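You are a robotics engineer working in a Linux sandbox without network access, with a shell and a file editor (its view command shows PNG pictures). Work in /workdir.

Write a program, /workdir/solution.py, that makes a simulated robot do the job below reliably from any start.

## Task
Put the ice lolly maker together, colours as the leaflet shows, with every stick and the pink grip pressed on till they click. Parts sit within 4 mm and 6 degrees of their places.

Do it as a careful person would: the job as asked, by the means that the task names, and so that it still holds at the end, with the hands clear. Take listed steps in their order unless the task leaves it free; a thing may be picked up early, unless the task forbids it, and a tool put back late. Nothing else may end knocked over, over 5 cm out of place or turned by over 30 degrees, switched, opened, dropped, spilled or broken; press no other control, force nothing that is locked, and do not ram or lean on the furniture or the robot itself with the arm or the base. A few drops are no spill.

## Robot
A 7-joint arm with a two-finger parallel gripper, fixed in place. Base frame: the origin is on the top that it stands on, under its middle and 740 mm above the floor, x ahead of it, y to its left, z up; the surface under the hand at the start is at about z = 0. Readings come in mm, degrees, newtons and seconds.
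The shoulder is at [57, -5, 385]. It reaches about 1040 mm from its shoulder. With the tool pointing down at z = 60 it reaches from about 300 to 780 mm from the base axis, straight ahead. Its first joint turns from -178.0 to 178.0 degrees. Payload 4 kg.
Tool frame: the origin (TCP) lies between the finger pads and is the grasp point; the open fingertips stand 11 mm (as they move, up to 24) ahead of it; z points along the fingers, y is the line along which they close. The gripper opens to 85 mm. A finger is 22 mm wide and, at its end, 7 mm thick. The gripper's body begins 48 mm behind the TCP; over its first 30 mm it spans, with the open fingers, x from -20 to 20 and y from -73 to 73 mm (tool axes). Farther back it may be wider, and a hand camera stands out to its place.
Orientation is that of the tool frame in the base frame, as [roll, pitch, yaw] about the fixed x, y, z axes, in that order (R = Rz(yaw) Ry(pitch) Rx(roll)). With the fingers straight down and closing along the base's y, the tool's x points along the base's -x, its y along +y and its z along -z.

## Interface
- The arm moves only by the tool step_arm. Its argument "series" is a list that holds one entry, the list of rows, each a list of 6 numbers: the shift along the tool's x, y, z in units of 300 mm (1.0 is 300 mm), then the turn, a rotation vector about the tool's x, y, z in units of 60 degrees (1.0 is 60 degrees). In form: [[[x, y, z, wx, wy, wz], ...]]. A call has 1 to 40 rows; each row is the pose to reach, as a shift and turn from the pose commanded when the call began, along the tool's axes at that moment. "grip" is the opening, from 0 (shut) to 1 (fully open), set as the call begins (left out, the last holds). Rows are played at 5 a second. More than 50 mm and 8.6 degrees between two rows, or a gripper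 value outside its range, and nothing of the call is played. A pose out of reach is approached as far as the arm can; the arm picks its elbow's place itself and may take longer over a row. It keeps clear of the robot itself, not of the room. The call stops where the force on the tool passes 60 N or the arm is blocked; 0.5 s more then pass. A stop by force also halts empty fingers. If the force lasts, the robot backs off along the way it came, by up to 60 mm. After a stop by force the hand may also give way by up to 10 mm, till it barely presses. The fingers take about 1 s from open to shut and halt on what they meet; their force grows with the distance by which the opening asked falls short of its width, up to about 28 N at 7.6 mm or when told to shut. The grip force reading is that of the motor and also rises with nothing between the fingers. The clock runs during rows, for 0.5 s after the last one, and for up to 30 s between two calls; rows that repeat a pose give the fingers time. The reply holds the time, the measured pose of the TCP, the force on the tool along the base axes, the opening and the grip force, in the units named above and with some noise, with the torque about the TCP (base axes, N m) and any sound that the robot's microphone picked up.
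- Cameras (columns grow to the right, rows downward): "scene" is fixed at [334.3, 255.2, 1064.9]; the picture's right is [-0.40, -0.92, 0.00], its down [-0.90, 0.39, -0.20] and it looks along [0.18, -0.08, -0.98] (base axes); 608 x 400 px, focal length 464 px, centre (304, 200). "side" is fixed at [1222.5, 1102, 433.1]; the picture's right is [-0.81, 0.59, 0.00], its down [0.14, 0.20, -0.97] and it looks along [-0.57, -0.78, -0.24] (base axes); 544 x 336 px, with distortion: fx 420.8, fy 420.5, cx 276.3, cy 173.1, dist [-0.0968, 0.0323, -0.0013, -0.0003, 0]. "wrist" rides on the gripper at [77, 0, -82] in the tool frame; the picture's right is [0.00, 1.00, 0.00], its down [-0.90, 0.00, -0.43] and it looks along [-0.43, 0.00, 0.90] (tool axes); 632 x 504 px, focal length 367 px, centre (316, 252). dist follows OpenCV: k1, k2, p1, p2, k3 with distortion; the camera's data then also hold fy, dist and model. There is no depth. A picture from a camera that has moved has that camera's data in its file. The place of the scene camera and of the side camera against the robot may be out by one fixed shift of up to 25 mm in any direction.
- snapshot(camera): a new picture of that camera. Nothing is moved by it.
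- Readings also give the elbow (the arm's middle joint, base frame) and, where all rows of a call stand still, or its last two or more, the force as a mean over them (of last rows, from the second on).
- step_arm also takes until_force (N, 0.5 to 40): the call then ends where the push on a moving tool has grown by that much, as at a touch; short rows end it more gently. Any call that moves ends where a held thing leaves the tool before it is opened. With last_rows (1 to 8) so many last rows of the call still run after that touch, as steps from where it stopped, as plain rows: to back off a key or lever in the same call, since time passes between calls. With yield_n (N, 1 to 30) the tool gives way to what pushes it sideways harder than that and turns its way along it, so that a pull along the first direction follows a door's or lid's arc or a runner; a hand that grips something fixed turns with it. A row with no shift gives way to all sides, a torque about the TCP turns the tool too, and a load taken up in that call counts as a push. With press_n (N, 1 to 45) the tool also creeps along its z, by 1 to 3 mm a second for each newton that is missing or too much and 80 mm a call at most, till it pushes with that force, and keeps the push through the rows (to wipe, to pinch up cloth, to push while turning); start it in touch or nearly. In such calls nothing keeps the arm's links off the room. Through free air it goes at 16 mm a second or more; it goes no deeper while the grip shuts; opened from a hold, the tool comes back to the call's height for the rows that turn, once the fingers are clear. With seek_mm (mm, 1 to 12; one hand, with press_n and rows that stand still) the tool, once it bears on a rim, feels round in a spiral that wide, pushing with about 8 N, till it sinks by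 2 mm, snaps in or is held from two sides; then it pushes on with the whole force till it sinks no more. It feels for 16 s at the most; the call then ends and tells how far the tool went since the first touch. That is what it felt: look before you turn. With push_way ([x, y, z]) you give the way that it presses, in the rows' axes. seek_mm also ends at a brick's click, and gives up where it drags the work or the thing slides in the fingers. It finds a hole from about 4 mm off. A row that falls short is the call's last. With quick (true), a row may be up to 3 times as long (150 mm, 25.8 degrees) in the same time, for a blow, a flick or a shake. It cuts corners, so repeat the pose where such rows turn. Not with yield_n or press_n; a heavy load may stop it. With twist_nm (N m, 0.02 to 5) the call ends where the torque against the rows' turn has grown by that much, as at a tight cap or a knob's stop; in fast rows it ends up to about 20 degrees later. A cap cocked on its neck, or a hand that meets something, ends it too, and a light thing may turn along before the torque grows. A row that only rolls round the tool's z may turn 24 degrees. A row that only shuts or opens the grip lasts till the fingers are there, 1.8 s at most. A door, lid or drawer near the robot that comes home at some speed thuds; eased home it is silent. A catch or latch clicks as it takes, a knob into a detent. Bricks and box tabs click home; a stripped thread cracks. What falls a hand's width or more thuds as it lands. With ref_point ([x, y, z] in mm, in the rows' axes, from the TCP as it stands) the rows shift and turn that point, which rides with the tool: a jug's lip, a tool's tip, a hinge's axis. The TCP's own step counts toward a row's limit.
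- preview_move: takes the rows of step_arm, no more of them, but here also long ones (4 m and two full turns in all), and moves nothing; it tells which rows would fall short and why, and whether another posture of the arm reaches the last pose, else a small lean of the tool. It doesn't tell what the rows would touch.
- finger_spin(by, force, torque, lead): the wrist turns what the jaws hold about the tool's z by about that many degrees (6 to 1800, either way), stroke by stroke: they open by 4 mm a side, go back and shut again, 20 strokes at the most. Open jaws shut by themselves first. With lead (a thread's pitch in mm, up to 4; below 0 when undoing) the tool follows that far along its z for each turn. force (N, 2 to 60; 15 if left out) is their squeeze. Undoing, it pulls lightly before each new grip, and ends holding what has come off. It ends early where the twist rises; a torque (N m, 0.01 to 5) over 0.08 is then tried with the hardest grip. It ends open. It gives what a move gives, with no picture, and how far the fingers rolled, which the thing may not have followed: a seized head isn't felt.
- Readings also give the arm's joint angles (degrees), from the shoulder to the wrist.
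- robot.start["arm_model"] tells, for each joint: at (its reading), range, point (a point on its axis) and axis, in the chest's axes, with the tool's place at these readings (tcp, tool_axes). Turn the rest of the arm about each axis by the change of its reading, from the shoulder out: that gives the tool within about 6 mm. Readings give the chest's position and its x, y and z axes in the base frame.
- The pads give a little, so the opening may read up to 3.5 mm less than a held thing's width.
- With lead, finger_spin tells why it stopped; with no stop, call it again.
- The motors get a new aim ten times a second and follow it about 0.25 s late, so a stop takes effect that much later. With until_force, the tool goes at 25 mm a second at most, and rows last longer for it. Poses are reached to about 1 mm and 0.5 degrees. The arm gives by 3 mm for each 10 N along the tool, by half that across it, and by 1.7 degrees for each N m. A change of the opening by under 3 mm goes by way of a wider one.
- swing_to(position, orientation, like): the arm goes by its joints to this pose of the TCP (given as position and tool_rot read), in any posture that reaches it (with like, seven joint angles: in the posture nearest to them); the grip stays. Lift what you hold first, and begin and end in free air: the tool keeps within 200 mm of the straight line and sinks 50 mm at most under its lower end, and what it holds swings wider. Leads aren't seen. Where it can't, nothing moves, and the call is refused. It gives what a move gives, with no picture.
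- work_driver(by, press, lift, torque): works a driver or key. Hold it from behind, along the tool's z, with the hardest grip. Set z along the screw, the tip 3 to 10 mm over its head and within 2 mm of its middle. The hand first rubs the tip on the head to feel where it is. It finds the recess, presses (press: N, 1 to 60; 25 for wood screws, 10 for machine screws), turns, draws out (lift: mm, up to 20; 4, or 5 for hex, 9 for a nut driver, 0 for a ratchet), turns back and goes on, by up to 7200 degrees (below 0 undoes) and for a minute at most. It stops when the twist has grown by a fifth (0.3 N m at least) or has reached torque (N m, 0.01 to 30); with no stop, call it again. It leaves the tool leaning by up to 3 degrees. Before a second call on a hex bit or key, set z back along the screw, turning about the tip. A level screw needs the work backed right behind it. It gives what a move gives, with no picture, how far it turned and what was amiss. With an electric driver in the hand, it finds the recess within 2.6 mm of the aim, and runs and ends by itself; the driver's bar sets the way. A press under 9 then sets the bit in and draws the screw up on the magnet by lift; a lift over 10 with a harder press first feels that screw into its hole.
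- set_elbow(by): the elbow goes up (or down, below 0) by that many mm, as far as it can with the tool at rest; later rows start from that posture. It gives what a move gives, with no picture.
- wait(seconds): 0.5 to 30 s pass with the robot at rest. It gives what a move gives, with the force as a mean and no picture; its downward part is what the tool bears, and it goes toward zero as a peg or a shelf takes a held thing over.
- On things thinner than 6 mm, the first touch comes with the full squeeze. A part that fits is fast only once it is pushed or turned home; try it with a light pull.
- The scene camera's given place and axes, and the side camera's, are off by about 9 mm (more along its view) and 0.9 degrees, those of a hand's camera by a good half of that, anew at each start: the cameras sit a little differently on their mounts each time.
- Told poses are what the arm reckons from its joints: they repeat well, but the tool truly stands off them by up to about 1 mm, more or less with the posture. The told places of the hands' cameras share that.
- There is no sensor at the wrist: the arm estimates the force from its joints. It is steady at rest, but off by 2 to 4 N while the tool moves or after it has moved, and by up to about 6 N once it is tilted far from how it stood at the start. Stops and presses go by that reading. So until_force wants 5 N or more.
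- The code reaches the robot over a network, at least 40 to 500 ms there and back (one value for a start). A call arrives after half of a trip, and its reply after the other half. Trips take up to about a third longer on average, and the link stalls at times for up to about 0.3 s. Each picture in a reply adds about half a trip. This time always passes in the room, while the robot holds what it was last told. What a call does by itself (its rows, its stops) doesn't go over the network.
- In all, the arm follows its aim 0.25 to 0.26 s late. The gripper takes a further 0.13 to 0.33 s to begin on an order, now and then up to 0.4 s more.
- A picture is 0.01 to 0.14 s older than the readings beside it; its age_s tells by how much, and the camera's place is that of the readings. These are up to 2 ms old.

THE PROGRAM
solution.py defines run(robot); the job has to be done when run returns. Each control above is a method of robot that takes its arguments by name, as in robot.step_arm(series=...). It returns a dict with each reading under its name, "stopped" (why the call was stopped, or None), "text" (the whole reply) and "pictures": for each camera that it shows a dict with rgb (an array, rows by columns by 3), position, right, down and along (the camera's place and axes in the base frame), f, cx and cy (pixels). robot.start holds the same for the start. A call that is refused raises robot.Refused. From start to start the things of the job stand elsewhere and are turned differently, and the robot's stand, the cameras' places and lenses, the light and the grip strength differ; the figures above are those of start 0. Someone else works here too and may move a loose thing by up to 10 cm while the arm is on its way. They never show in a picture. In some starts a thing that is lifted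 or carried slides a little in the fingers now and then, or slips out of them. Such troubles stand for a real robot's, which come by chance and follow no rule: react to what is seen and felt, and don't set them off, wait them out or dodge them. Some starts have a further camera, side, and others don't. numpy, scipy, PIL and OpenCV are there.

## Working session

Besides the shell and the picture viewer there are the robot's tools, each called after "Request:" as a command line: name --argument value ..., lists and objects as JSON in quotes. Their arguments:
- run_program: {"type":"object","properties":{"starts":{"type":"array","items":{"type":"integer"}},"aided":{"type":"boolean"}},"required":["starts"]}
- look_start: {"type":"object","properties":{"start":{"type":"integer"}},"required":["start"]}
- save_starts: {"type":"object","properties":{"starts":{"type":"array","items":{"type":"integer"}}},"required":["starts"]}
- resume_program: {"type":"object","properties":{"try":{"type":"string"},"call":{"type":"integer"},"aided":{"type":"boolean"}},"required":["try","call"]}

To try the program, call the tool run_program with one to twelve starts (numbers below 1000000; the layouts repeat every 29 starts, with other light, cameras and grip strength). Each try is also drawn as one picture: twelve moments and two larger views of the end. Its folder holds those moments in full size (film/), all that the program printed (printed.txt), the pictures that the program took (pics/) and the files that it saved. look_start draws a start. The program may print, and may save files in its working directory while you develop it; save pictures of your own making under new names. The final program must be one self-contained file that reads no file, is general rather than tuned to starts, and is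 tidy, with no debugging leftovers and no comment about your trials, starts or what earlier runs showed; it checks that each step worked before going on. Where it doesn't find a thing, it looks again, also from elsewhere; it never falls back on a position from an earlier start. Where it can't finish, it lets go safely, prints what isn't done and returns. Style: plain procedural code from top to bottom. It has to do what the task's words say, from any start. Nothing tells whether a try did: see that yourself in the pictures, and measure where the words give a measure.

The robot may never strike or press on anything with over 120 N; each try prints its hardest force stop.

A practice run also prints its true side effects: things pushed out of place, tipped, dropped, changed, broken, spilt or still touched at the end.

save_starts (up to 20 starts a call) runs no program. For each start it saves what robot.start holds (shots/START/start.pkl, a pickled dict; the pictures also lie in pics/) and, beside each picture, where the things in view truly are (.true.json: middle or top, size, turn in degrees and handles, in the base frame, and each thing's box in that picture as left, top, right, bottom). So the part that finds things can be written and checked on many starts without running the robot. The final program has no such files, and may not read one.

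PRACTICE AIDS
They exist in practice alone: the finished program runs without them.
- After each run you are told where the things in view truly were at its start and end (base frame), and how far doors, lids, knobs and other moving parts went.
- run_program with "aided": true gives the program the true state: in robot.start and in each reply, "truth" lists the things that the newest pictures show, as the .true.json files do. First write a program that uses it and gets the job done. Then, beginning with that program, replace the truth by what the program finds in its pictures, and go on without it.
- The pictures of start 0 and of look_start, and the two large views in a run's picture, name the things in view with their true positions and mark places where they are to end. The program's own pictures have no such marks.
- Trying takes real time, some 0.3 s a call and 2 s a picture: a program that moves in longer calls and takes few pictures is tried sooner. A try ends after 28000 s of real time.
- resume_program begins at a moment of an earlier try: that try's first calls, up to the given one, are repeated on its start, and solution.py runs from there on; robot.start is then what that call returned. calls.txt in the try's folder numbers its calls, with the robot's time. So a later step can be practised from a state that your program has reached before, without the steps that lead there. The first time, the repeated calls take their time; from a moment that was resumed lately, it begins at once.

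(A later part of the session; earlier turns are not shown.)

View /workdir/v/m0.png

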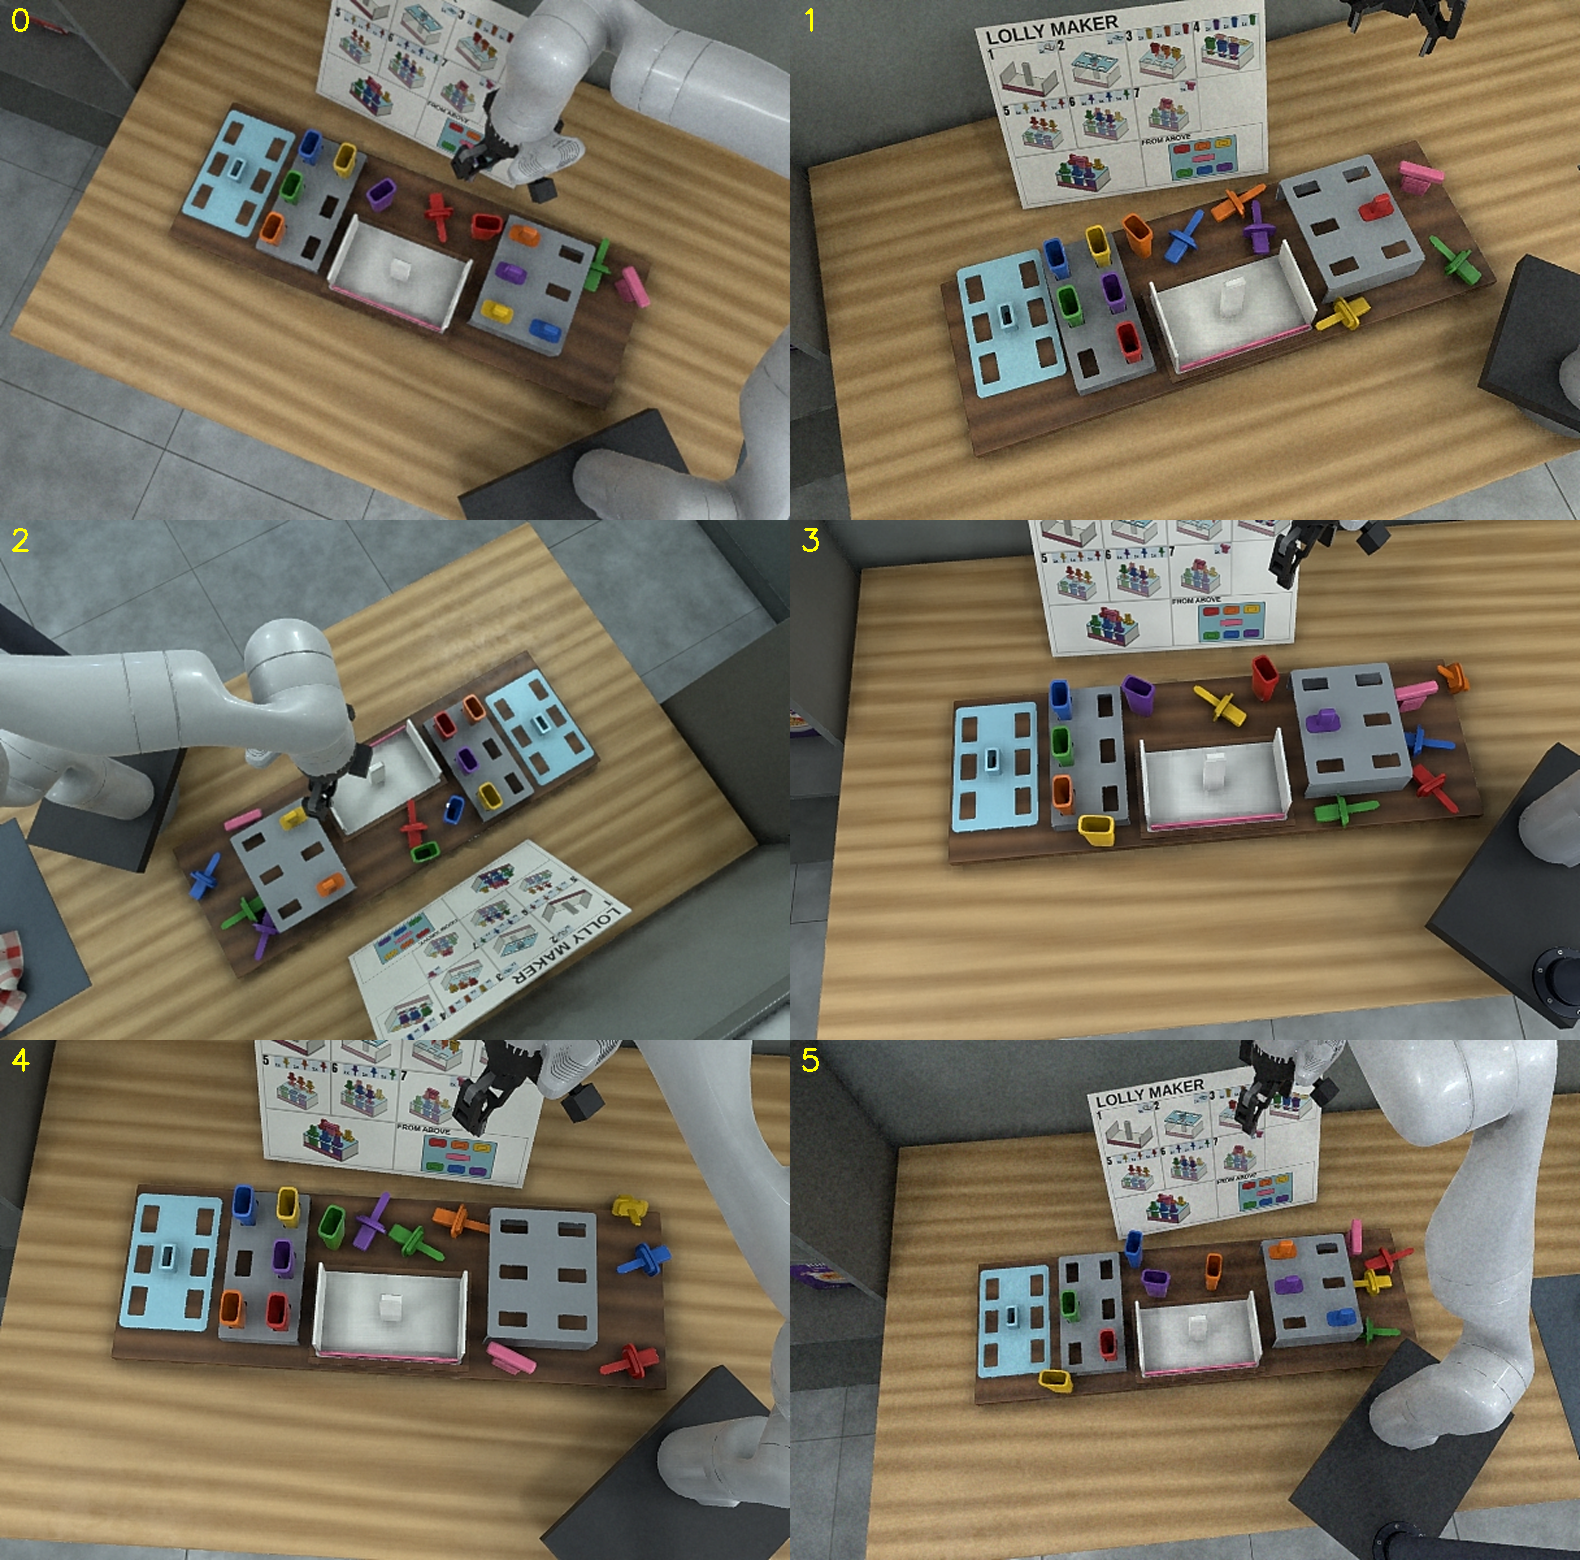

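View /workdir/v/m1.png

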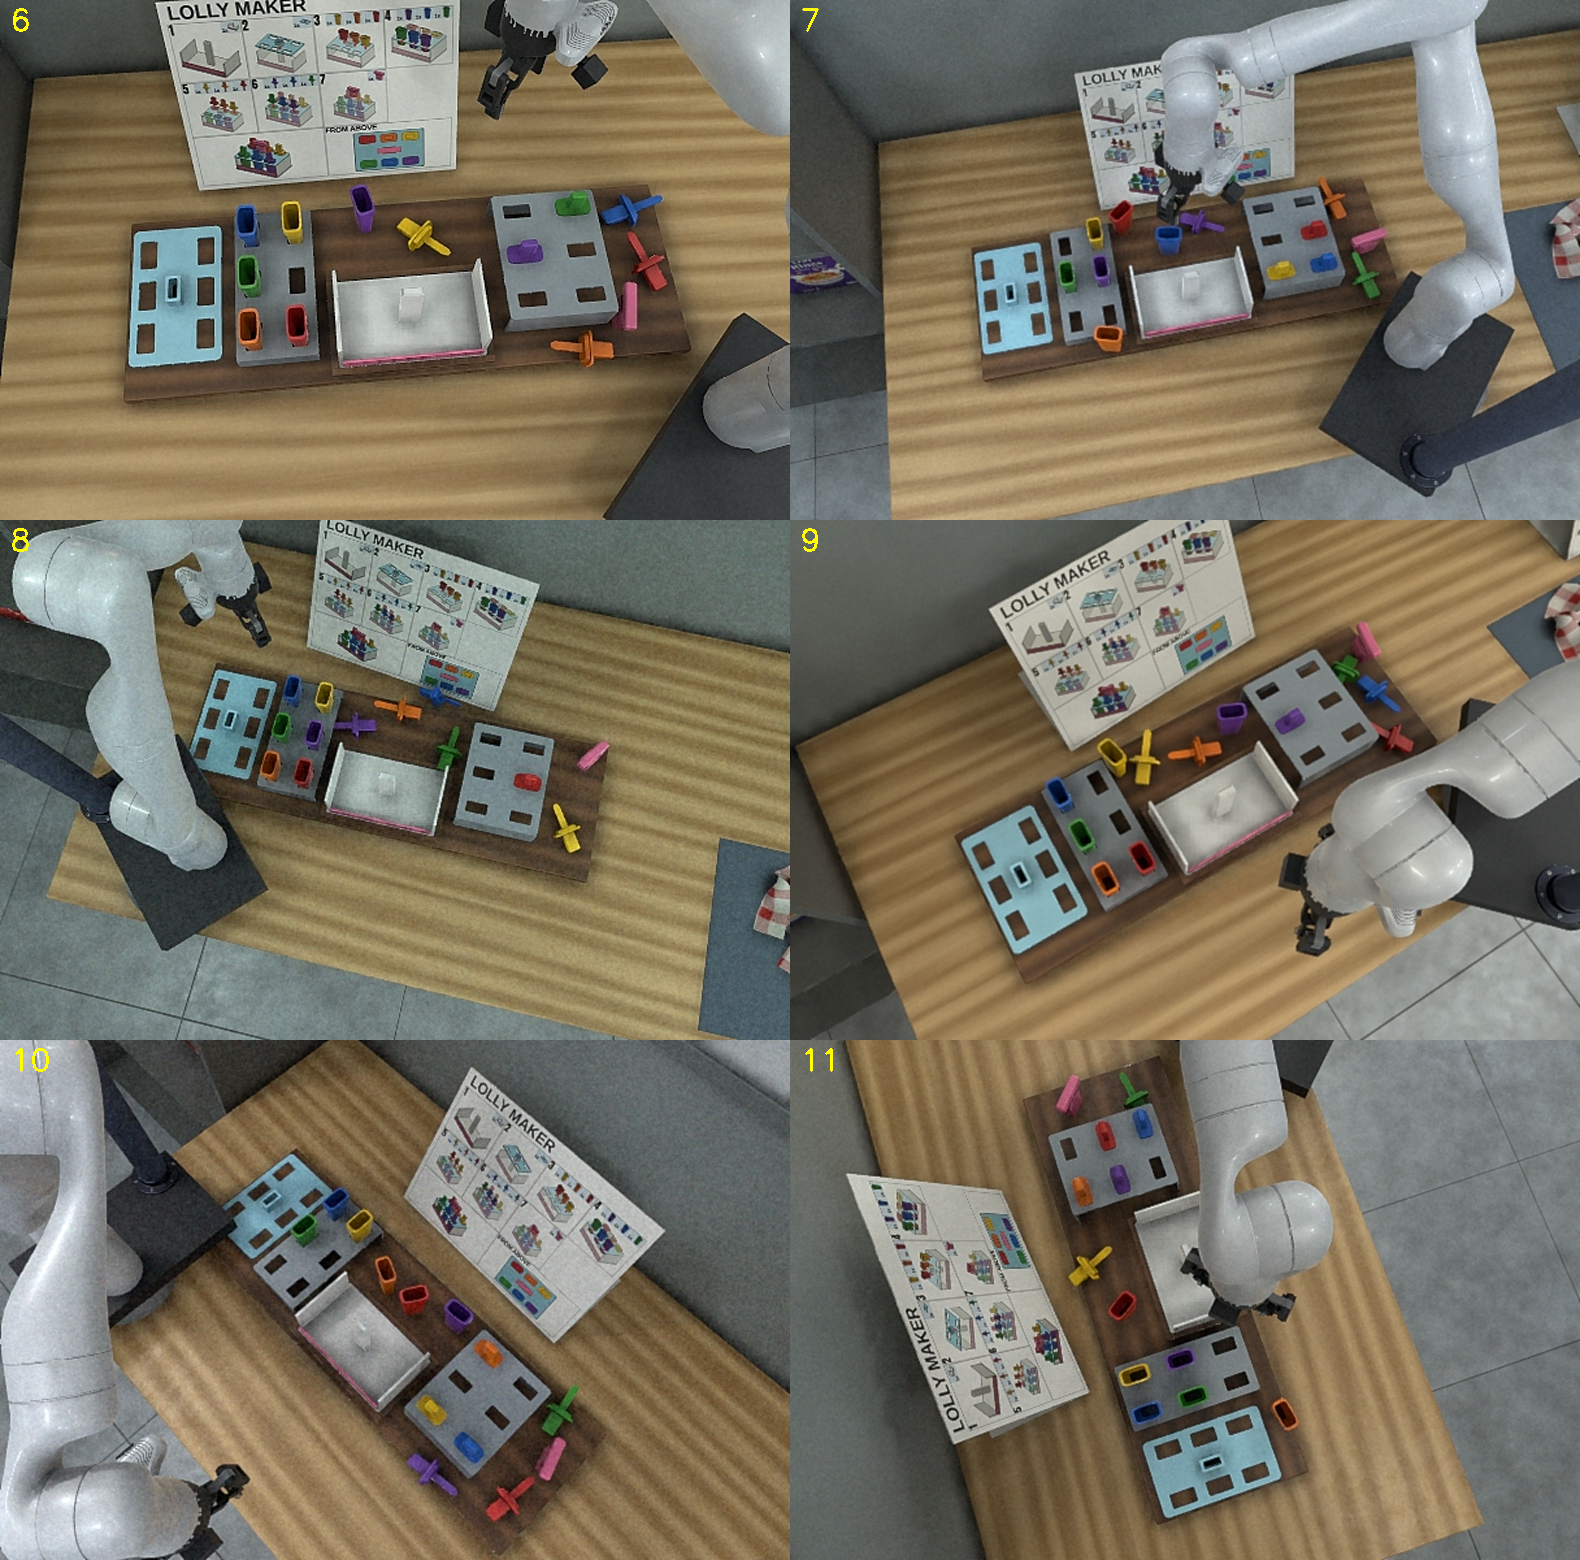

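View /workdir/v/m2.png

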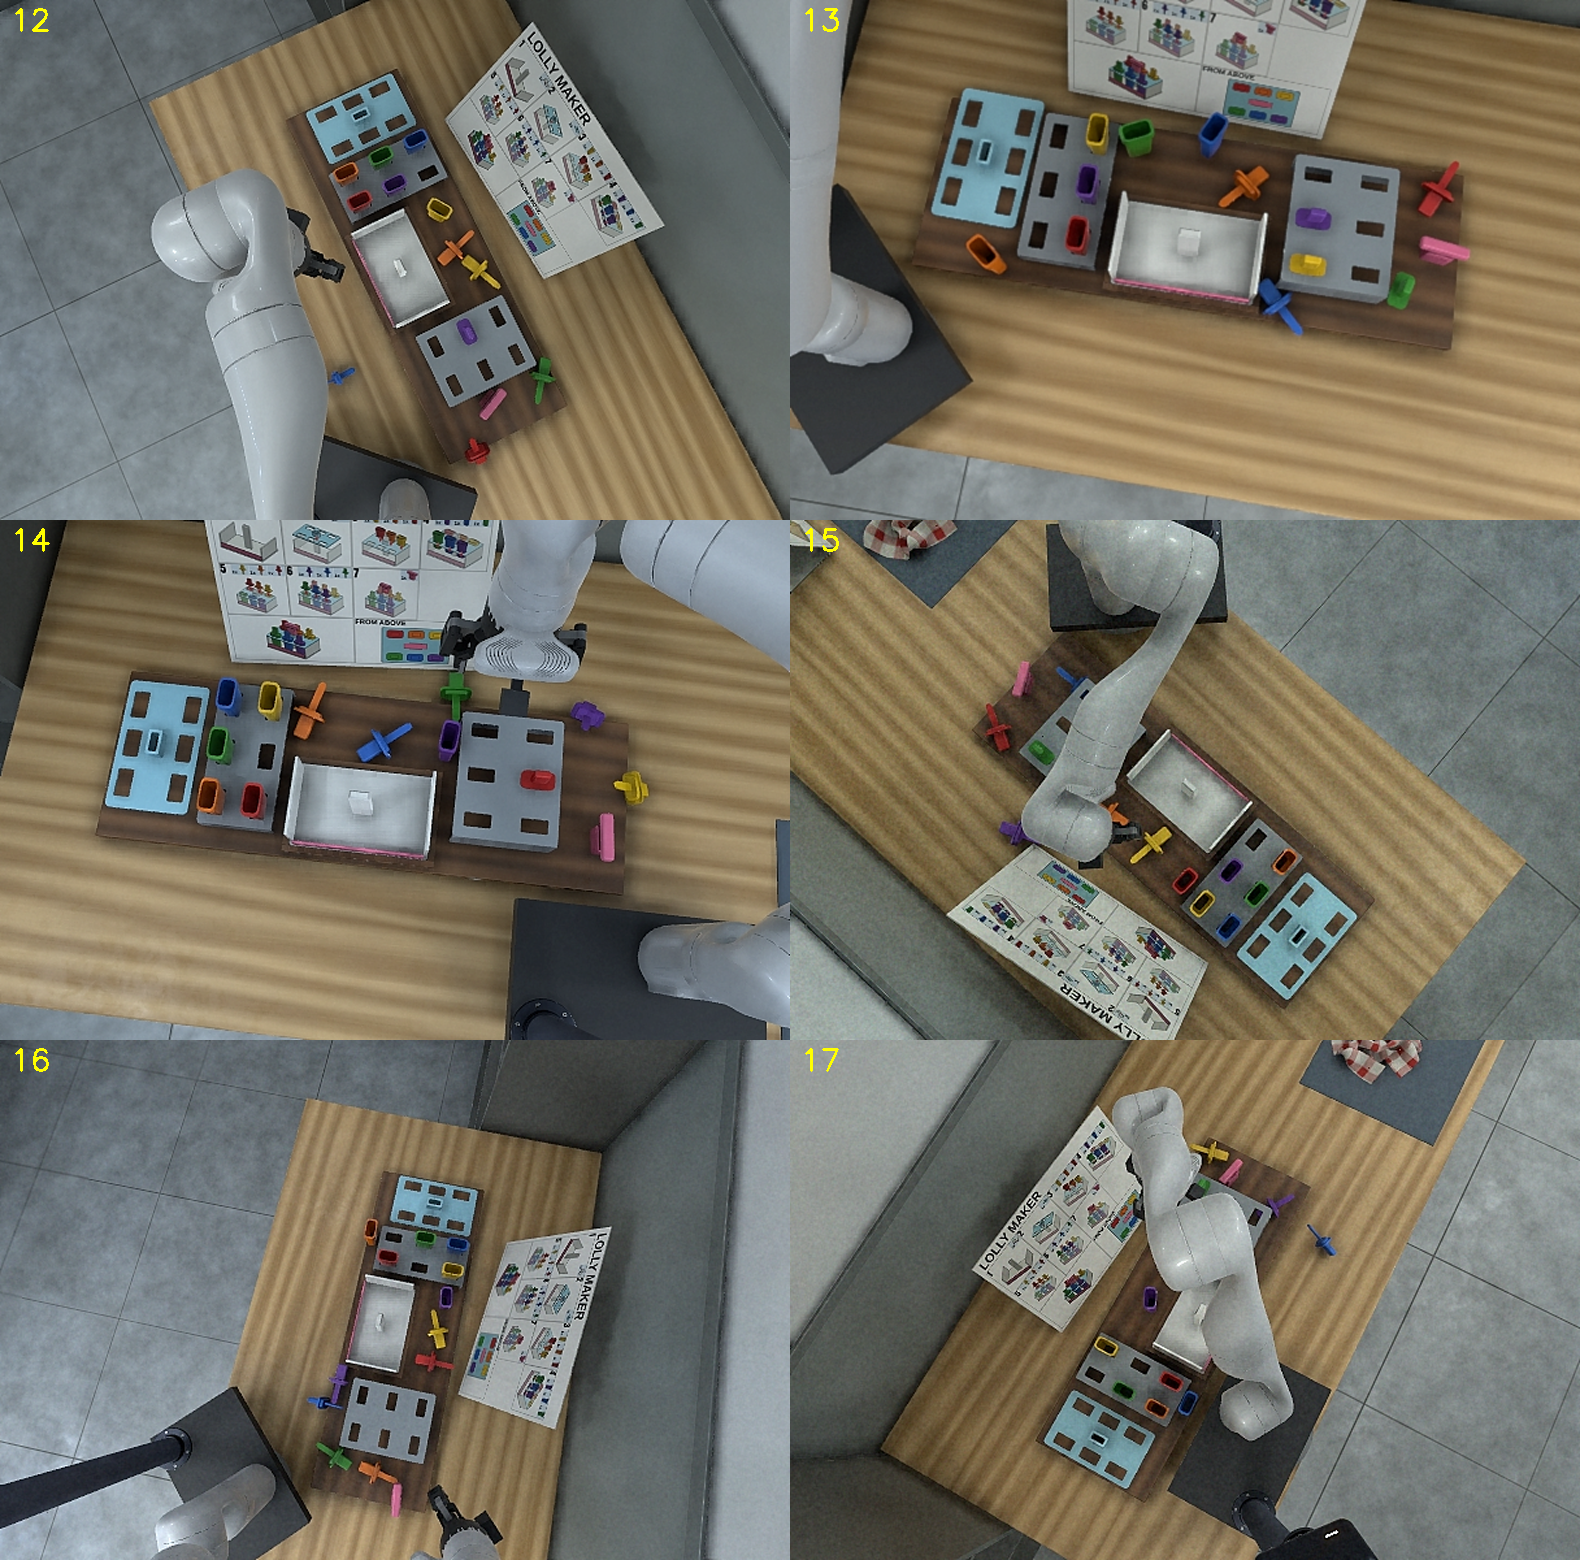

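```bash
cd /workdir; cat > tr.py <<'E'
import json,pickle,numpy as np,os
def truth(s):
    T={}
    for c in ('scene','wrist','side'):
        f=f'/workdir/shots/{s}/pics/000_{c}.true.json'
        if os.path.exists(f):
            for t in json.load(open(f))['things']: T[t['name']]=t
    return T
def start(s): return pickle.load(open(f'/workdir/shots/{s}/start.pkl','rb'))
E
python3 - <<'E'
import sys; sys.path.insert(0,'/workdir')
from tr import *
for s in range(29):
    T=truth(s); d=start(s)
    b=[t for n,t in T.items() if 'board' in n]
    b=b[0] if b else dict(name='-',centre=0,size=0,yaw=0)
    st=[t for n,t in T.items() if 'stand' in n][0]
    print(s,len(T),len(d['pictures']),d['position'],d['tool_rot'],b['centre'],b['yaw'],st['centre'],st['yaw'],st['size'], d['pictures']['scene']['position'], d['pictures']['wrist']['f'], d['pictures']['scene']['f'],d['pictures']['scene']['rgb'].shape,d['pictures']['wrist']['rgb'].shape,'dist' in d['pictures']['wrist'],'dist' in d['pictures']['scene'])
E
```

```text
0 16 3 [543.3, -12.5, 282.4] [-180.0, 0.1, 180.0] [527.0, 117.0, 40.0] -135.0 [488.0, 155.0, 82.0] -135.0 [216.0, 132.0, 124.0] [ 334.3  255.2 1064.9] 367.4 464.0 (400, 608, 3) (504, 632, 3) False FalseTraceback (most recent call last):
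  File "<stdin>", line 7, in <module>
IndexError: list index out of range
```

```bash
cd /workdir; python3 - <<'E'
from tr import *
print(truth(1).keys())
print(open('shots/1/pics/000_scene.true.json').read()[:3000])
E
```

```text
dict_keys(['pale blue deck plate', 'red lolly mould', 'orange lolly mould', 'yellow lolly mould', 'green lolly mould', 'blue lolly mould', 'purple lolly mould', 'red lolly stick', 'orange lolly stick', 'yellow lolly stick', 'green lolly stick', 'blue lolly stick', 'purple lolly stick', 'pink carrying grip', 'lolly leaflet', 'walnut drying board'])
{"time_s": 0.0, "things": [{"name": "pale blue deck plate", "centre": [314.0, -785.0, 33.0], "size": [214.0, 132.0, 26.0], "yaw": 43.0, "tilt": 0, "foot_top_z": [20.0, 46.0], "box": [128, 192, 213, 306]}, {"name": "red lolly mould", "centre": [280.0, -590.0, 60.0], "size": [50.0, 28.0, 80.0], "yaw": -135.0, "tilt": 0, "foot_top_z": [20.0, 100.0], "box": [251, 247, 271, 280]}, {"name": "orange lolly mould", "centre": [121.0, -661.0, 60.0], "size": [50.0, 28.0, 80.0], "yaw": 67.0, "tilt": 0, "foot_top_z": [20.0, 100.0], "box": [255, 164, 279, 200]}, {"name": "yellow lolly mould", "centre": [166.0, -704.0, 60.0], "size": [50.0, 28.0, 80.0], "yaw": -135.0, "tilt": 0, "foot_top_z": [20.0, 100.0], "box": [228, 173, 247, 206]}, {"name": "green lolly mould", "centre": [269.0, -693.0, 60.0], "size": [50.0, 28.0, 80.0], "yaw": -135.0, "tilt": 0, "foot_top_z": [20.0, 100.0], "box": [205, 219, 227, 252]}, {"name": "blue lolly mould", "centre": [212.0, -749.0, 60.0], "size": [50.0, 28.0, 80.0], "yaw": -135.0, "tilt": 0, "foot_top_z": [20.0, 100.0], "box": [195, 183, 216, 216]}, {"name": "purple lolly mould", "centre": [223.0, -647.0, 60.0], "size": [50.0, 28.0, 80.0], "yaw": -135.0, "tilt": 0, "foot_top_z": [20.0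, 100.0], "box": [239, 209, 258, 242]}, {"name": "red lolly stick", "centre": [-74.0, -350.0, 74.0], "size": [52.0, 29.0, 97.0], "yaw": 135.0, "tilt": 0, "foot_top_z": [25.0, 122.0], "box": [437, 148, 465, 171]}, {"name": "orange lolly stick", "centre": [-22.0, -553.0, 36.0], "size": [52.0, 29.0, 97.0], "yaw": 55.0, "tilt": 102, "foot_top_z": [12.0, 61.0], "box": [324, 142, 366, 171]}, {"name": "yellow lolly stick", "centre": [91.0, -334.0, 36.0], "size": [52.0, 29.0, 97.0], "yaw": -124.0, "tilt": 102, "foot_top_z": [12.0, 61.0], "box": [404, 228, 447, 254]}, {"name": "green lolly stick", "centre": [-73.0, -212.0, 36.0], "size": [52.0, 29.0, 97.0], "yaw": 162.0, "tilt": 102, "foot_top_z": [12.0, 61.0], "box": [492, 181, 532, 219]}, {"name": "blue lolly stick", "centre": [73.0, -604.0, 36.0], "size": [52.0, 29.0, 97.0], "yaw": 84.0, "tilt": 102, "foot_top_z": [12.0, 61.0], "box": [288, 161, 318, 203]}, {"name": "purple lolly stick", "centre": [7.0, -507.0, 34.0], "size": [52.0, 29.0, 97.0], "yaw": 120.0, "tilt": 89, "foot_top_z": [19.0, 49.0], "box": [348, 154, 374, 196]}, {"name": "pink carrying grip", "centre": [-179.0, -308.0, 48.0], "size": [72.0, 22.0, 56.0], "yaw": -83.0, "tilt": 0, "foot_top_z": [20.0, 76.0], "box": [468, 124, 504, 151]}, {"name": "lolly leaflet", "centre": [-67.0, -764.0, 133.0], "size": [420.0, 193.0, 265.0], "yaw": 126.0, "tilt": 0, "foot_top_z": [0.0, 265.0], "box": [142, 0, 368, 161]}, {"name": "walnut drying board", "centre": [117.0, -527.0, 40.0], "size": [830.0, 280.0, 80.0], "yaw": 135.0, "tilt": 0, "foot_top_z": [0.0, 80.0], "box": [115, 108, 544, 353]}]}
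```

```bash
cd /workdir; python3 - <<'E'
from tr import *
np.set_printoptions(suppress=True,precision=0)
for s in range(29):
    T=truth(s); d=start(s)
    b=T.get('walnut drying board'); st=T.get('white lolly stand'); lf=T.get('lolly leaflet')
    p=d['pictures']
    print(s,len(T),len(p),d['position'],d['tool_rot'][2],'B',b and (b['centre'],b['yaw']),'S',st and (st['centre'][2]),'cam',p['scene']['position'], p['wrist']['f'], p['scene']['f'],p['scene']['rgb'].shape[:2],p['wrist']['rgb'].shape[:2],'dist' in p['wrist'],'dist' in p['scene'], d['chest position'],d['arm_model']['point'][0])
E
```

```text
0 16 3 [543.3, -12.5, 282.4] 180.0 B ([527.0, 117.0, 40.0], -135.0) S 82.0 cam [ 334.  255. 1065.] 367.4 464.0 (400, 608) (504, 632) False False [0.0, 0.0, 384.9] [60.0, 0.0, -128.3]
1 16 3 [-169.1, -427.6, 329.8] -180.0 B ([117.0, -527.0, 40.0], 135.0) S None cam [ 486. -377. 1000.] 367.4 525.5 (400, 608) (504, 632) False False [0.1, -0.0, 384.7] [60.0, 0.0, -128.3]
2 16 3 [450.6, 92.3, 355.4] -180.0 B ([527.0, 117.0, 40.0], -135.0) S 82.0 cam [ 558.  -16. 1059.] 367.4 409.7 (400, 608) (504, 632) False False [0.0, 0.1, 384.8] [60.0, 0.0, -128.3]
3 16 3 [542.6, -28.5, 279.4] -180.0 B ([527.0, 187.0, 40.0], -135.0) S None cam [ 249.  537. 1043.] 367.4 531.0 (400, 608) (504, 632) False False [0.0, 0.1, 384.8] [60.0, 0.0, -128.3]
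4 16 3 [525.8, -47.7, 376.3] 179.9 B None S 82.0 cam [ 333.  322. 1070.] 367.4 549.5 (400, 608) (504, 632) False False [-0.1, 0.1, 384.8] [60.0, 0.0, -128.3]
5 16 3 [514.5, -198.6, 330.3] -180.0 B ([456.0, 46.0, 40.0], -135.0) S None cam [ 230.  359. 1057.] 367.4 448.8 (400, 608) (504, 632) False False [-0.1, 0.1, 384.8] [60.0, 0.0, -128.3]
6 16 3 [534.1, -99.7, 284.3] -180.0 B ([527.0, 117.0, 40.0], -135.0) S None cam [ 303.  441. 1037.] 367.4 549.5 (400, 608) (504, 632) False False [0.0, -0.1, 384.7] [60.0, 0.0, -128.3]
7 16 3 [502.3, 58.4, 283.9] 179.9 B ([491.0, 81.0, 40.0], -135.0) S 82.0 cam [ 203.  533. 1337.] 367.4 549.5 (400, 608) (504, 632) False False [-0.1, 0.0, 385.0] [60.0, 0.0, -128.3]
8 16 3 [335.7, 254.8, 273.0] 179.9 B ([449.0, -39.0, 40.0], -45.0) S None cam [ 245. -396. 1382.] 367.4 549.5 (400, 608) (504, 632) False False [-0.1, -0.1, 384.8] [60.0, 0.0, -128.3]
9 16 3 [357.5, 306.0, 289.5] -180.0 B ([527.0, 117.0, 40.0], -135.0) S 82.0 cam [ 481.  449. 1036.] 367.4 468.9 (400, 608) (504, 632) False False [-0.0, -0.0, 384.9] [60.0, 0.0, -128.3]
10 15 3 [534.0, -100.9, 283.6] 179.9 B None S 82.0 cam [ 707.   66. 1045.] 367.4 452.2 (400, 608) (504, 632) False False [-0.1, 0.1, 384.8] [60.0, 0.0, -128.3]
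11 16 3 [541.5, 254.0, 298.6] -180.0 B ([527.0, 117.0, 40.0], -135.0) S 82.0 cam [ 664.  236. 1050.] 367.4 438.6 (400, 608) (504, 632) False False [0.1, 0.1, 384.9] [60.0, 0.0, -128.3]
12 16 3 [428.7, 294.9, 381.3] -180.0 B ([527.0, 117.0, 40.0], -135.0) S 82.0 cam [ 409.  128. 1082.] 367.4 380.0 (400, 608) (504, 632) False False [-0.1, -0.1, 384.8] [60.0, 0.0, -128.3]
13 15 3 [524.9, 267.1, 271.5] 180.0 B None S None cam [ 337. -317. 1060.] 367.4 539.6 (400, 608) (504, 632) False False [0.0, 0.0, 384.8] [60.0, 0.0, -128.3]
14 16 3 [352.3, 295.4, 363.2] -180.0 B ([290.0, 455.0, 40.0], -90.0) S 82.0 cam [  22.  394. 1056.] 367.4 513.1 (400, 608) (504, 632) False False [0.1, -0.0, 384.7] [60.0, 0.0, -128.3]
15 16 3 [541.9, -37.4, 280.3] 180.0 B ([491.0, 81.0, 40.0], -135.0) S None cam [ 632.   98. 1430.] 367.4 549.5 (400, 608) (504, 632) False False [0.1, 0.0, 384.9] [60.0, 0.0, -128.3]
16 14 3 [403.4, -228.1, 306.6] 180.0 B None S None cam [ 470.   28. 1069.] 367.4 319.1 (400, 608) (504, 632) False False [-0.2, 0.0, 385.0] [60.0, 0.0, -128.3]
17 16 3 [407.1, -287.6, 273.8] -179.9 B ([290.0, -145.0, 40.0], -90.0) S None cam [ 117.   83. 1435.] 367.4 475.3 (400, 608) (504, 632) False False [-0.2, 0.0, 384.8] [60.0, 0.0, -128.3]
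18 16 3 [351.5, -321.1, 281.3] -180.0 B ([555.0, -90.0, 40.0], -180.0) S None cam [ 874.  248. 1395.] 367.4 549.5 (400, 608) (504, 632) False False [-0.2, 0.1, 384.9] [60.0, 0.0, -128.3]
19 16 3 [541.2, 15.4, 348.0] -180.0 B ([445.0, 290.0, 40.0], 0.0) S 82.0 cam [ 583.  -20. 1062.] 367.4 418.1 (400, 608) (504, 632) False False [-0.2, -0.0, 384.9] [60.0, 0.0, -128.3]
20 16 3 [538.7, -70.6, 363.2] 180.0 B ([527.0, 117.0, 40.0], -135.0) S None cam [ 343.  332. 1059.] 367.4 549.5 (400, 608) (504, 632) False False [-0.1, -0.1, 384.9] [60.0, 0.0, -128.3]
21 16 3 [371.2, 314.4, 308.2] 180.0 B ([562.0, 152.0, 40.0], -135.0) S 82.0 cam [ 553.  508. 1063.] 367.4 341.8 (400, 608) (504, 632) False False [0.0, -0.1, 384.8] [60.0, 0.0, -128.3]
22 15 3 [-107.3, 474.0, 326.0] -180.0 B None S 82.0 cam [ -34.  720. 1051.] 367.4 467.4 (400, 608) (504, 632) False False [0.2, -0.1, 384.7] [60.0, 0.0, -128.3]
23 16 3 [545.0, -203.7, 275.1] -180.0 B ([378.0, 32.0, 40.0], -45.0) S 82.0 cam [ 467.   61. 1064.] 367.4 482.6 (400, 608) (504, 632) False False [0.1, -0.2, 384.8] [60.0, 0.0, -128.3]
24 16 3 [520.5, -156.6, 284.2] -180.0 B ([527.0, 117.0, 40.0], -135.0) S None cam [ 390.  503. 1015.] 367.4 549.5 (400, 608) (504, 632) False False [0.1, -0.1, 384.9] [60.0, 0.0, -128.3]
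25 16 3 [527.3, -132.0, 330.1] -180.0 B ([491.0, 81.0, 40.0], -135.0) S None cam [ 330.  513. 1382.] 367.4 549.5 (400, 608) (504, 632) False False [0.1, 0.3, 384.8] [60.0, 0.0, -128.3]
26 16 3 [390.5, 177.0, 315.7] 179.9 B ([562.0, 152.0, 40.0], -135.0) S 82.0 cam [ 775.  166. 1432.] 367.4 549.5 (400, 608) (504, 632) False False [-0.0, -0.0, 384.9] [60.0, 0.0, -128.3]
27 14 3 [450.1, 93.2, 382.4] -180.0 B None S None cam [ 685.  170. 1406.] 367.4 549.5 (400, 608) (504, 632) False False [0.1, -0.1, 384.8] [60.0, 0.0, -128.3]
28 14 3 [426.5, 127.5, 367.1] -180.0 B None S None cam [   6.  250. 1045.] 367.4 519.7 (400, 608) (504, 632) False False [-0.3, -0.0, 384.7] [60.0, 0.0, -128.3]
```

```bash
cd /workdir; python3 - <<'E'
from tr import *
np.set_printoptions(suppress=True,precision=0)
for s in range(29):
    T=truth(s); d=start(s)
    b=T.get('walnut drying board')
    a=np.radians(b['yaw']); R=np.array([[np.cos(a),np.sin(a)],[-np.sin(a),np.cos(a)]]); c=np.array(b['centre'][:2])
    o=[]
    for n,t in T.items():
        if 'board' in n: continue
        q=R@(np.array(t['centre'][:2])-c)
        y=(t['yaw']-b['yaw']+180)%360-180
        if 'mould' in n and abs(abs(y)-90)<1.1 and q[0]<-150 and q[1]>-60: 
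            if s>1: continue
        if 'stick' in n and t['centre'][2]==74 and s>1: continue
        w=n.split(); nm=w[0][:3]+w[-1][0].upper()
        o.append(f"{nm}({q[0]:.0f},{q[1]:.0f},{t['centre'][2]:.0f}|{y:.0f}"+(f",t{t['tilt']}" if t['tilt'] else '')+")")
    print(s,'base',R@(-c),' '.join(o))
E
```

```text
0 base [ 455. -290.] palP(-342,15,33|90) redM(107,72,60|14) oraM(-224,-70,60|90) yelM(-160,91,60|90) greM(-225,10,60|90) bluM(-225,91,60|90) purM(-78,57,60|58) redS(28,69,36|-151,t102) oraS(175,81,74|0) yelS(175,-59,74|0) greS(319,95,36|2,t102) bluS(260,-59,74|0) purS(175,10,74|0) pinG(383,72,48|-46) whiS(1,-54,82|0)
1 base [ 455. -290.] palP(-322,43,33|-92) redM(-160,-71,60|90) oraM(-98,92,60|-68) yelM(-160,91,60|90) greM(-225,10,60|90) bluM(-224,90,60|90) purM(-160,10,60|90) redS(260,10,74|0) oraS(80,117,36|-80,t102) yelS(155,-118,36|101,t102) greS(357,-88,36|27,t102) bluS(-23,86,36|-51,t102) purS(92,64,34|-15,t89) pinG(364,54,48|142) lolL(-37,298,133|-9)
2 base [ 455. -290.] palP(-342,15,33|90) redM(-159,-70,60|90) oraM(-224,-70,60|90) greM(-1,117,60|-11) bluM(-88,78,60|-140) redS(-15,57,36|156,t102) greS(343,40,36|-86,t102) bluS(374,-57,36|120,t102) purS(327,93,36|-44,t102) pinG(260,-108,48|-7) whiS(1,-54,82|0)
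3 base [ 505. -240.] palP(-342,15,33|90) redM(97,103,60|-68) oraM(-225,-71,60|90) yelM(-178,-126,60|172) purM(-103,91,60|-33) redS(340,-98,36|-155,t102) oraS(412,94,38|89,t133) yelS(23,81,36|52,t102) greS(199,-118,36|-89,t102) bluS(338,-17,36|-110,t102) pinG(333,59,48|-173) lolL(-37,306,133|-2)Traceback (most recent call last):
  File "<stdin>", line 6, in <module>
TypeError: 'NoneType' object is not subscriptable
```

```bash
cd /workdir; cat >> tr.py <<'E'
RACK={'red lolly mould':(-160,-70),'orange lolly mould':(-224.5,-70),'yellow lolly mould':(-160,91),'green lolly mould':(-225,10),'blue lolly mould':(-225,91),'purple lolly mould':(-160,10)}
def board(s):
    T=truth(s)
    b=T.get('walnut drying board'); st=T.get('white lolly stand')
    if b: return np.array(b['centre'][:2]),b['yaw']
    if st:
        a=np.radians(st['yaw']); return np.array(st['centre'][:2])+54*np.array([-np.sin(a),np.cos(a)]),st['yaw']
    best=None
    for n,p in RACK.items():
        if n not in T: continue
        for y in (T[n]['yaw']+90,T[n]['yaw']-90):
            a=np.radians(y); R=np.array([[np.cos(a),-np.sin(a)],[np.sin(a),np.cos(a)]])
            c=np.array(T[n]['centre'][:2])-R@p
            k=sum(np.linalg.norm(c+R@q-T[m]['centre'][:2])<4 for m,q in RACK.items() if m in T)
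            if best is None or k>best[0]: best=(k,c,y)
    return best[1:]
E
python3 - <<'E'
from tr import *
np.set_printoptions(suppress=True,precision=0)
for s in range(3,29):
    T=truth(s); d=start(s)
    c,yw=board(s)
    a=np.radians(yw); R=np.array([[np.cos(a),np.sin(a)],[-np.sin(a),np.cos(a)]])
    o=[]
    for n,t in T.items():
        if 'board' in n: continue
        q=R@(np.array(t['centre'][:2])-c)
        y=(t['yaw']-yw+180)%360-180
        if n in RACK and np.linalg.norm(q-RACK[n])<4: continue
        if 'stick' in n and t['centre'][2]==74 : continue
        w=n.split(); nm=w[0][:3]+w[-1][0].upper()
        o.append(f"{nm}({q[0]:.0f},{q[1]:.0f},{t['centre'][2]:.0f}|{y:.0f}"+(f",t{t['tilt']}" if t['tilt'] else '')+")")
    print(s,yw,'base',R@(-c),' '.join(o))
E
```

```text
3 -135.0 base [ 505. -240.] palP(-342,15,33|90) redM(97,103,60|-68) yelM(-178,-126,60|172) purM(-103,91,60|-33) redS(340,-98,36|-155,t102) oraS(412,94,38|89,t133) yelS(23,81,36|52,t102) greS(199,-118,36|-89,t102) bluS(338,-17,36|-110,t102) pinG(333,59,48|-173) lolL(-37,306,133|-2)
4 -135.0 base [ 455. -289.] palP(-342,15,33|90) greM(-93,66,60|-109) redS(352,-106,36|110,t102) oraS(103,99,36|-107,t102) yelS(361,133,38|178,t133) greS(34,59,36|-121,t102) bluS(378,52,36|116,t102) purS(-37,94,36|-25,t102) pinG(175,-113,48|156) lolL(-6,284,133|-4) whiS(-0,-54,82|0)
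5 -135.0 base [ 355. -290.] palP(-342,16,33|90) oraM(41,57,60|77) yelM(-254,-124,60|170) bluM(-102,117,60|74) purM(-67,45,60|-14) redS(392,66,36|-78,t102) yelS(339,19,36|94,t102) greS(327,-77,36|-103,t102) pinG(325,104,48|-100) lolL(61,293,133|7)
6 -135.0 base [ 455. -290.] palP(-342,15,33|90) purM(-54,110,60|103) redS(370,2,36|22,t102) oraS(245,-126,36|83,t102) yelS(37,67,36|-136,t102) bluS(372,91,36|-78,t102) pinG(317,-78,48|77) lolL(-104,296,133|1)
7 -135.0 base [ 404. -290.] palP(-342,16,33|90) redM(-105,120,60|-144) oraM(-168,-122,60|163) bluM(-21,54,60|169) oraS(329,100,36|15,t102) greS(345,-81,36|12,t102) purS(54,93,36|-125,t102) pinG(366,-17,48|-171) whiS(-1,-54,82|0)
8 -45.0 base [-345. -290.] palP(-342,16,33|90) oraS(-20,117,36|93,t102) yelS(352,-48,36|36,t102) greS(102,59,34|-6,t89) bluS(60,163,28|163,t110) purS(-101,62,36|106,t101) pinG(376,99,48|54) lolL(-22,291,133|-8)
9 -135.0 base [ 455. -290.] palP(-342,15,33|90) yelM(-117,107,60|-77) purM(93,71,60|158) redS(332,-88,36|35,t102) oraS(16,59,36|74,t102) yelS(-64,95,36|-36,t102) greS(332,53,36|121,t102) bluS(366,-14,36|-173,t102) pinG(396,79,48|-101) whiS(1,-54,82|0)
10 0.0 base [-445. -289.] palP(-342,16,33|90) redM(13,61,60|-121) oraM(-56,58,60|-25) purM(90,94,60|5) redS(364,-59,36|-5,t102) greS(328,113,36|10,t102) purS(250,-127,36|-84,t102) pinG(368,29,48|-74) whiS(0,-54,82|0)
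11 -135.0 base [ 455. -290.] palP(-342,15,33|90) redM(-43,74,60|123) oraM(-299,-124,60|11) yelS(57,109,37|-160,t105) greS(342,-64,36|-78,t102) pinG(368,51,48|-42) whiS(1,-54,82|0)
12 -135.0 base [ 455. -290.] palP(-342,15,33|90) yelM(-73,70,60|34) redS(406,-76,38|90,t133) oraS(10,76,36|18,t102) yelS(83,100,36|-68,t102) greS(339,110,36|-132,t102) bluS(148,-283,28|-91,t110) pinG(330,-6,48|114) whiS(1,-54,82|0)
13 -45.0 base [-445. -290.] palP(-333,48,33|89) oraM(-286,-117,60|-39) greM(-102,98,60|-153) bluM(10,120,60|-115) redS(372,106,36|-24,t102) oraS(68,57,36|140,t102) greS(314,-74,69|75,t2) bluS(151,-119,34|-135,t88) pinG(375,1,48|-8) lolL(-21,274,133|-2)
14 -90.0 base [ 455. -290.] palP(-342,15,33|90) purM(121,59,60|83) oraS(-102,98,36|-18,t102) yelS(414,26,38|101,t133) greS(129,154,18|4,t105) bluS(22,60,36|-54,t102) purS(341,136,38|161,t133) pinG(371,-62,48|93) whiS(-0,-55,82|0)
15 -135.0 base [ 404. -290.] palP(-342,16,33|90) redM(-108,80,60|-93) redS(375,102,36|-119,t102) oraS(98,81,36|-84,t102) yelS(-13,76,36|-7,t102) bluS(315,-68,36|-88,t102) purS(194,227,16|112,t102) pinG(392,-1,48|-63) lolL(-54,293,133|8)
16 -135.0 base [ 454. -290.] palP(-342,15,33|90) oraM(-219,-125,60|1) purM(-91,87,60|9) redS(64,95,36|-2,t102) oraS(346,13,36|-8,t102) yelS(-19,84,36|115,t102) greS(326,-100,36|156,t102) bluS(215,-146,28|90,t110) purS(164,-127,34|-91,t89) pinG(385,65,48|-173)
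17 -90.0 base [-145. -290.] palP(-342,15,33|90) bluM(-183,-123,60|2) purM(-22,58,60|27) redS(76,68,36|-42,t102) yelS(372,118,36|14,t102) bluS(302,-217,28|-106,t110) purS(324,-87,36|-125,t102) pinG(337,42,48|168) lolL(41,290,133|-6)
18 -180.0 base [555. -90.] palP(-342,15,33|90) yelM(-107,70,60|-77) redS(74,105,36|90,t102) oraS(311,139,38|-177,t133) yelS(192,-118,36|91,t102) greS(372,-296,16|27,t102) bluS(-17,97,36|-149,t102) pinG(379,-58,48|132) lolL(-69,304,133|-7)
19 0.0 base [-445. -290.] palP(-342,15,33|90) redM(-53,47,60|10) yelM(20,68,60|-170) greM(-105,119,60|-21) redS(364,-72,36|167,t102) yelS(228,-117,36|101,t102) greS(338,135,38|178,t133) pinG(360,48,48|-2) whiS(0,-55,82|0)
20 -135.0 base [ 455. -290.] palP(-342,15,33|90) oraM(-226,-124,60|0) greM(-110,52,60|-95) purM(87,46,60|-16) redS(411,-59,38|96,t133) oraS(170,-105,42|-177,t68) yelS(73,131,38|-179,t133) greS(341,85,36|-11,t102) bluS(349,-20,48|-63,t110) purS(-42,69,36|-64,t102) pinG(274,-117,48|-147) lolL(42,288,133|3)
21 -135.0 base [ 505. -290.] palP(-337,-57,33|80) purM(-32,118,60|124) redS(360,-49,36|159,t102) yelS(378,104,36|135,t102) greS(52,117,36|121,t102) purS(100,71,36|-96,t102) pinG(355,20,48|90) whiS(-0,-55,82|0)
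22 -90.0 base [ 455. -289.] palP(-338,-48,33|81) redM(100,121,60|-167) greM(-14,86,60|-56) purM(-82,88,60|-164) yelS(150,-335,16|15,t102) greS(341,113,36|28,t102) bluS(322,-12,36|-105,t102) purS(56,66,34|2,t89) pinG(320,-106,48|-165) whiS(-0,-54,82|0)
23 -45.0 base [-245. -290.] palP(-342,15,33|90) yelM(-35,49,60|-8) bluM(45,57,60|-68) purM(-93,102,60|170) yelS(337,-59,36|171,t102) greS(104,86,36|-160,t102) pinG(383,37,48|165) whiS(-0,-55,82|0)
24 -135.0 base [ 455. -290.] palP(-342,15,33|90) redM(29,88,60|-176) oraM(-246,-122,60|-176) yelM(112,54,60|67) redS(281,-118,36|87,t102) greS(335,1,36|44,t102) bluS(340,-91,36|13,t102) purS(-59,71,36|111,t102) pinG(368,101,48|75) lolL(-132,284,133|3)
25 -135.0 base [ 404. -290.] palP(-342,16,33|90) redM(-221,-125,60|175) yelM(87,84,60|30) greM(-112,52,60|-92) purM(-25,99,60|-41) redS(342,6,36|-82,t102) bluS(339,-62,36|39,t102) purS(346,77,36|-148,t102) pinG(252,-120,48|-166) lolL(-98,276,133|1)
26 -135.0 base [ 505. -290.] palP(-342,16,33|90) redM(43,66,60|81) yelM(-17,71,60|-165) bluM(-95,78,60|142) redS(347,121,36|-7,t102) yelS(235,-272,28|89,t110) greS(342,-95,36|-52,t102) purS(96,86,36|-158,t102) pinG(365,40,48|-133) whiS(-0,-55,82|0)
27 -180.0 base [ 455. -290.] palP(-342,15,33|90) redM(-180,-127,60|4) purM(-101,92,60|-44) redS(370,-71,36|20,t102) oraS(-30,71,36|18,t102) yelS(226,-125,36|-90,t102) bluS(378,97,36|-32,t102) purS(80,79,36|-18,t102) pinG(384,14,48|-7)
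28 -90.0 base [ 455. -290.] palP(-342,15,33|90) oraM(-249,-119,60|1) redS(215,160,17|-180,t103) yelS(108,82,36|165,t102) greS(384,133,38|-180,t133) bluS(27,101,36|-76,t102) purS(-48,82,36|-42,t102) pinG(376,-31,48|-72)
```

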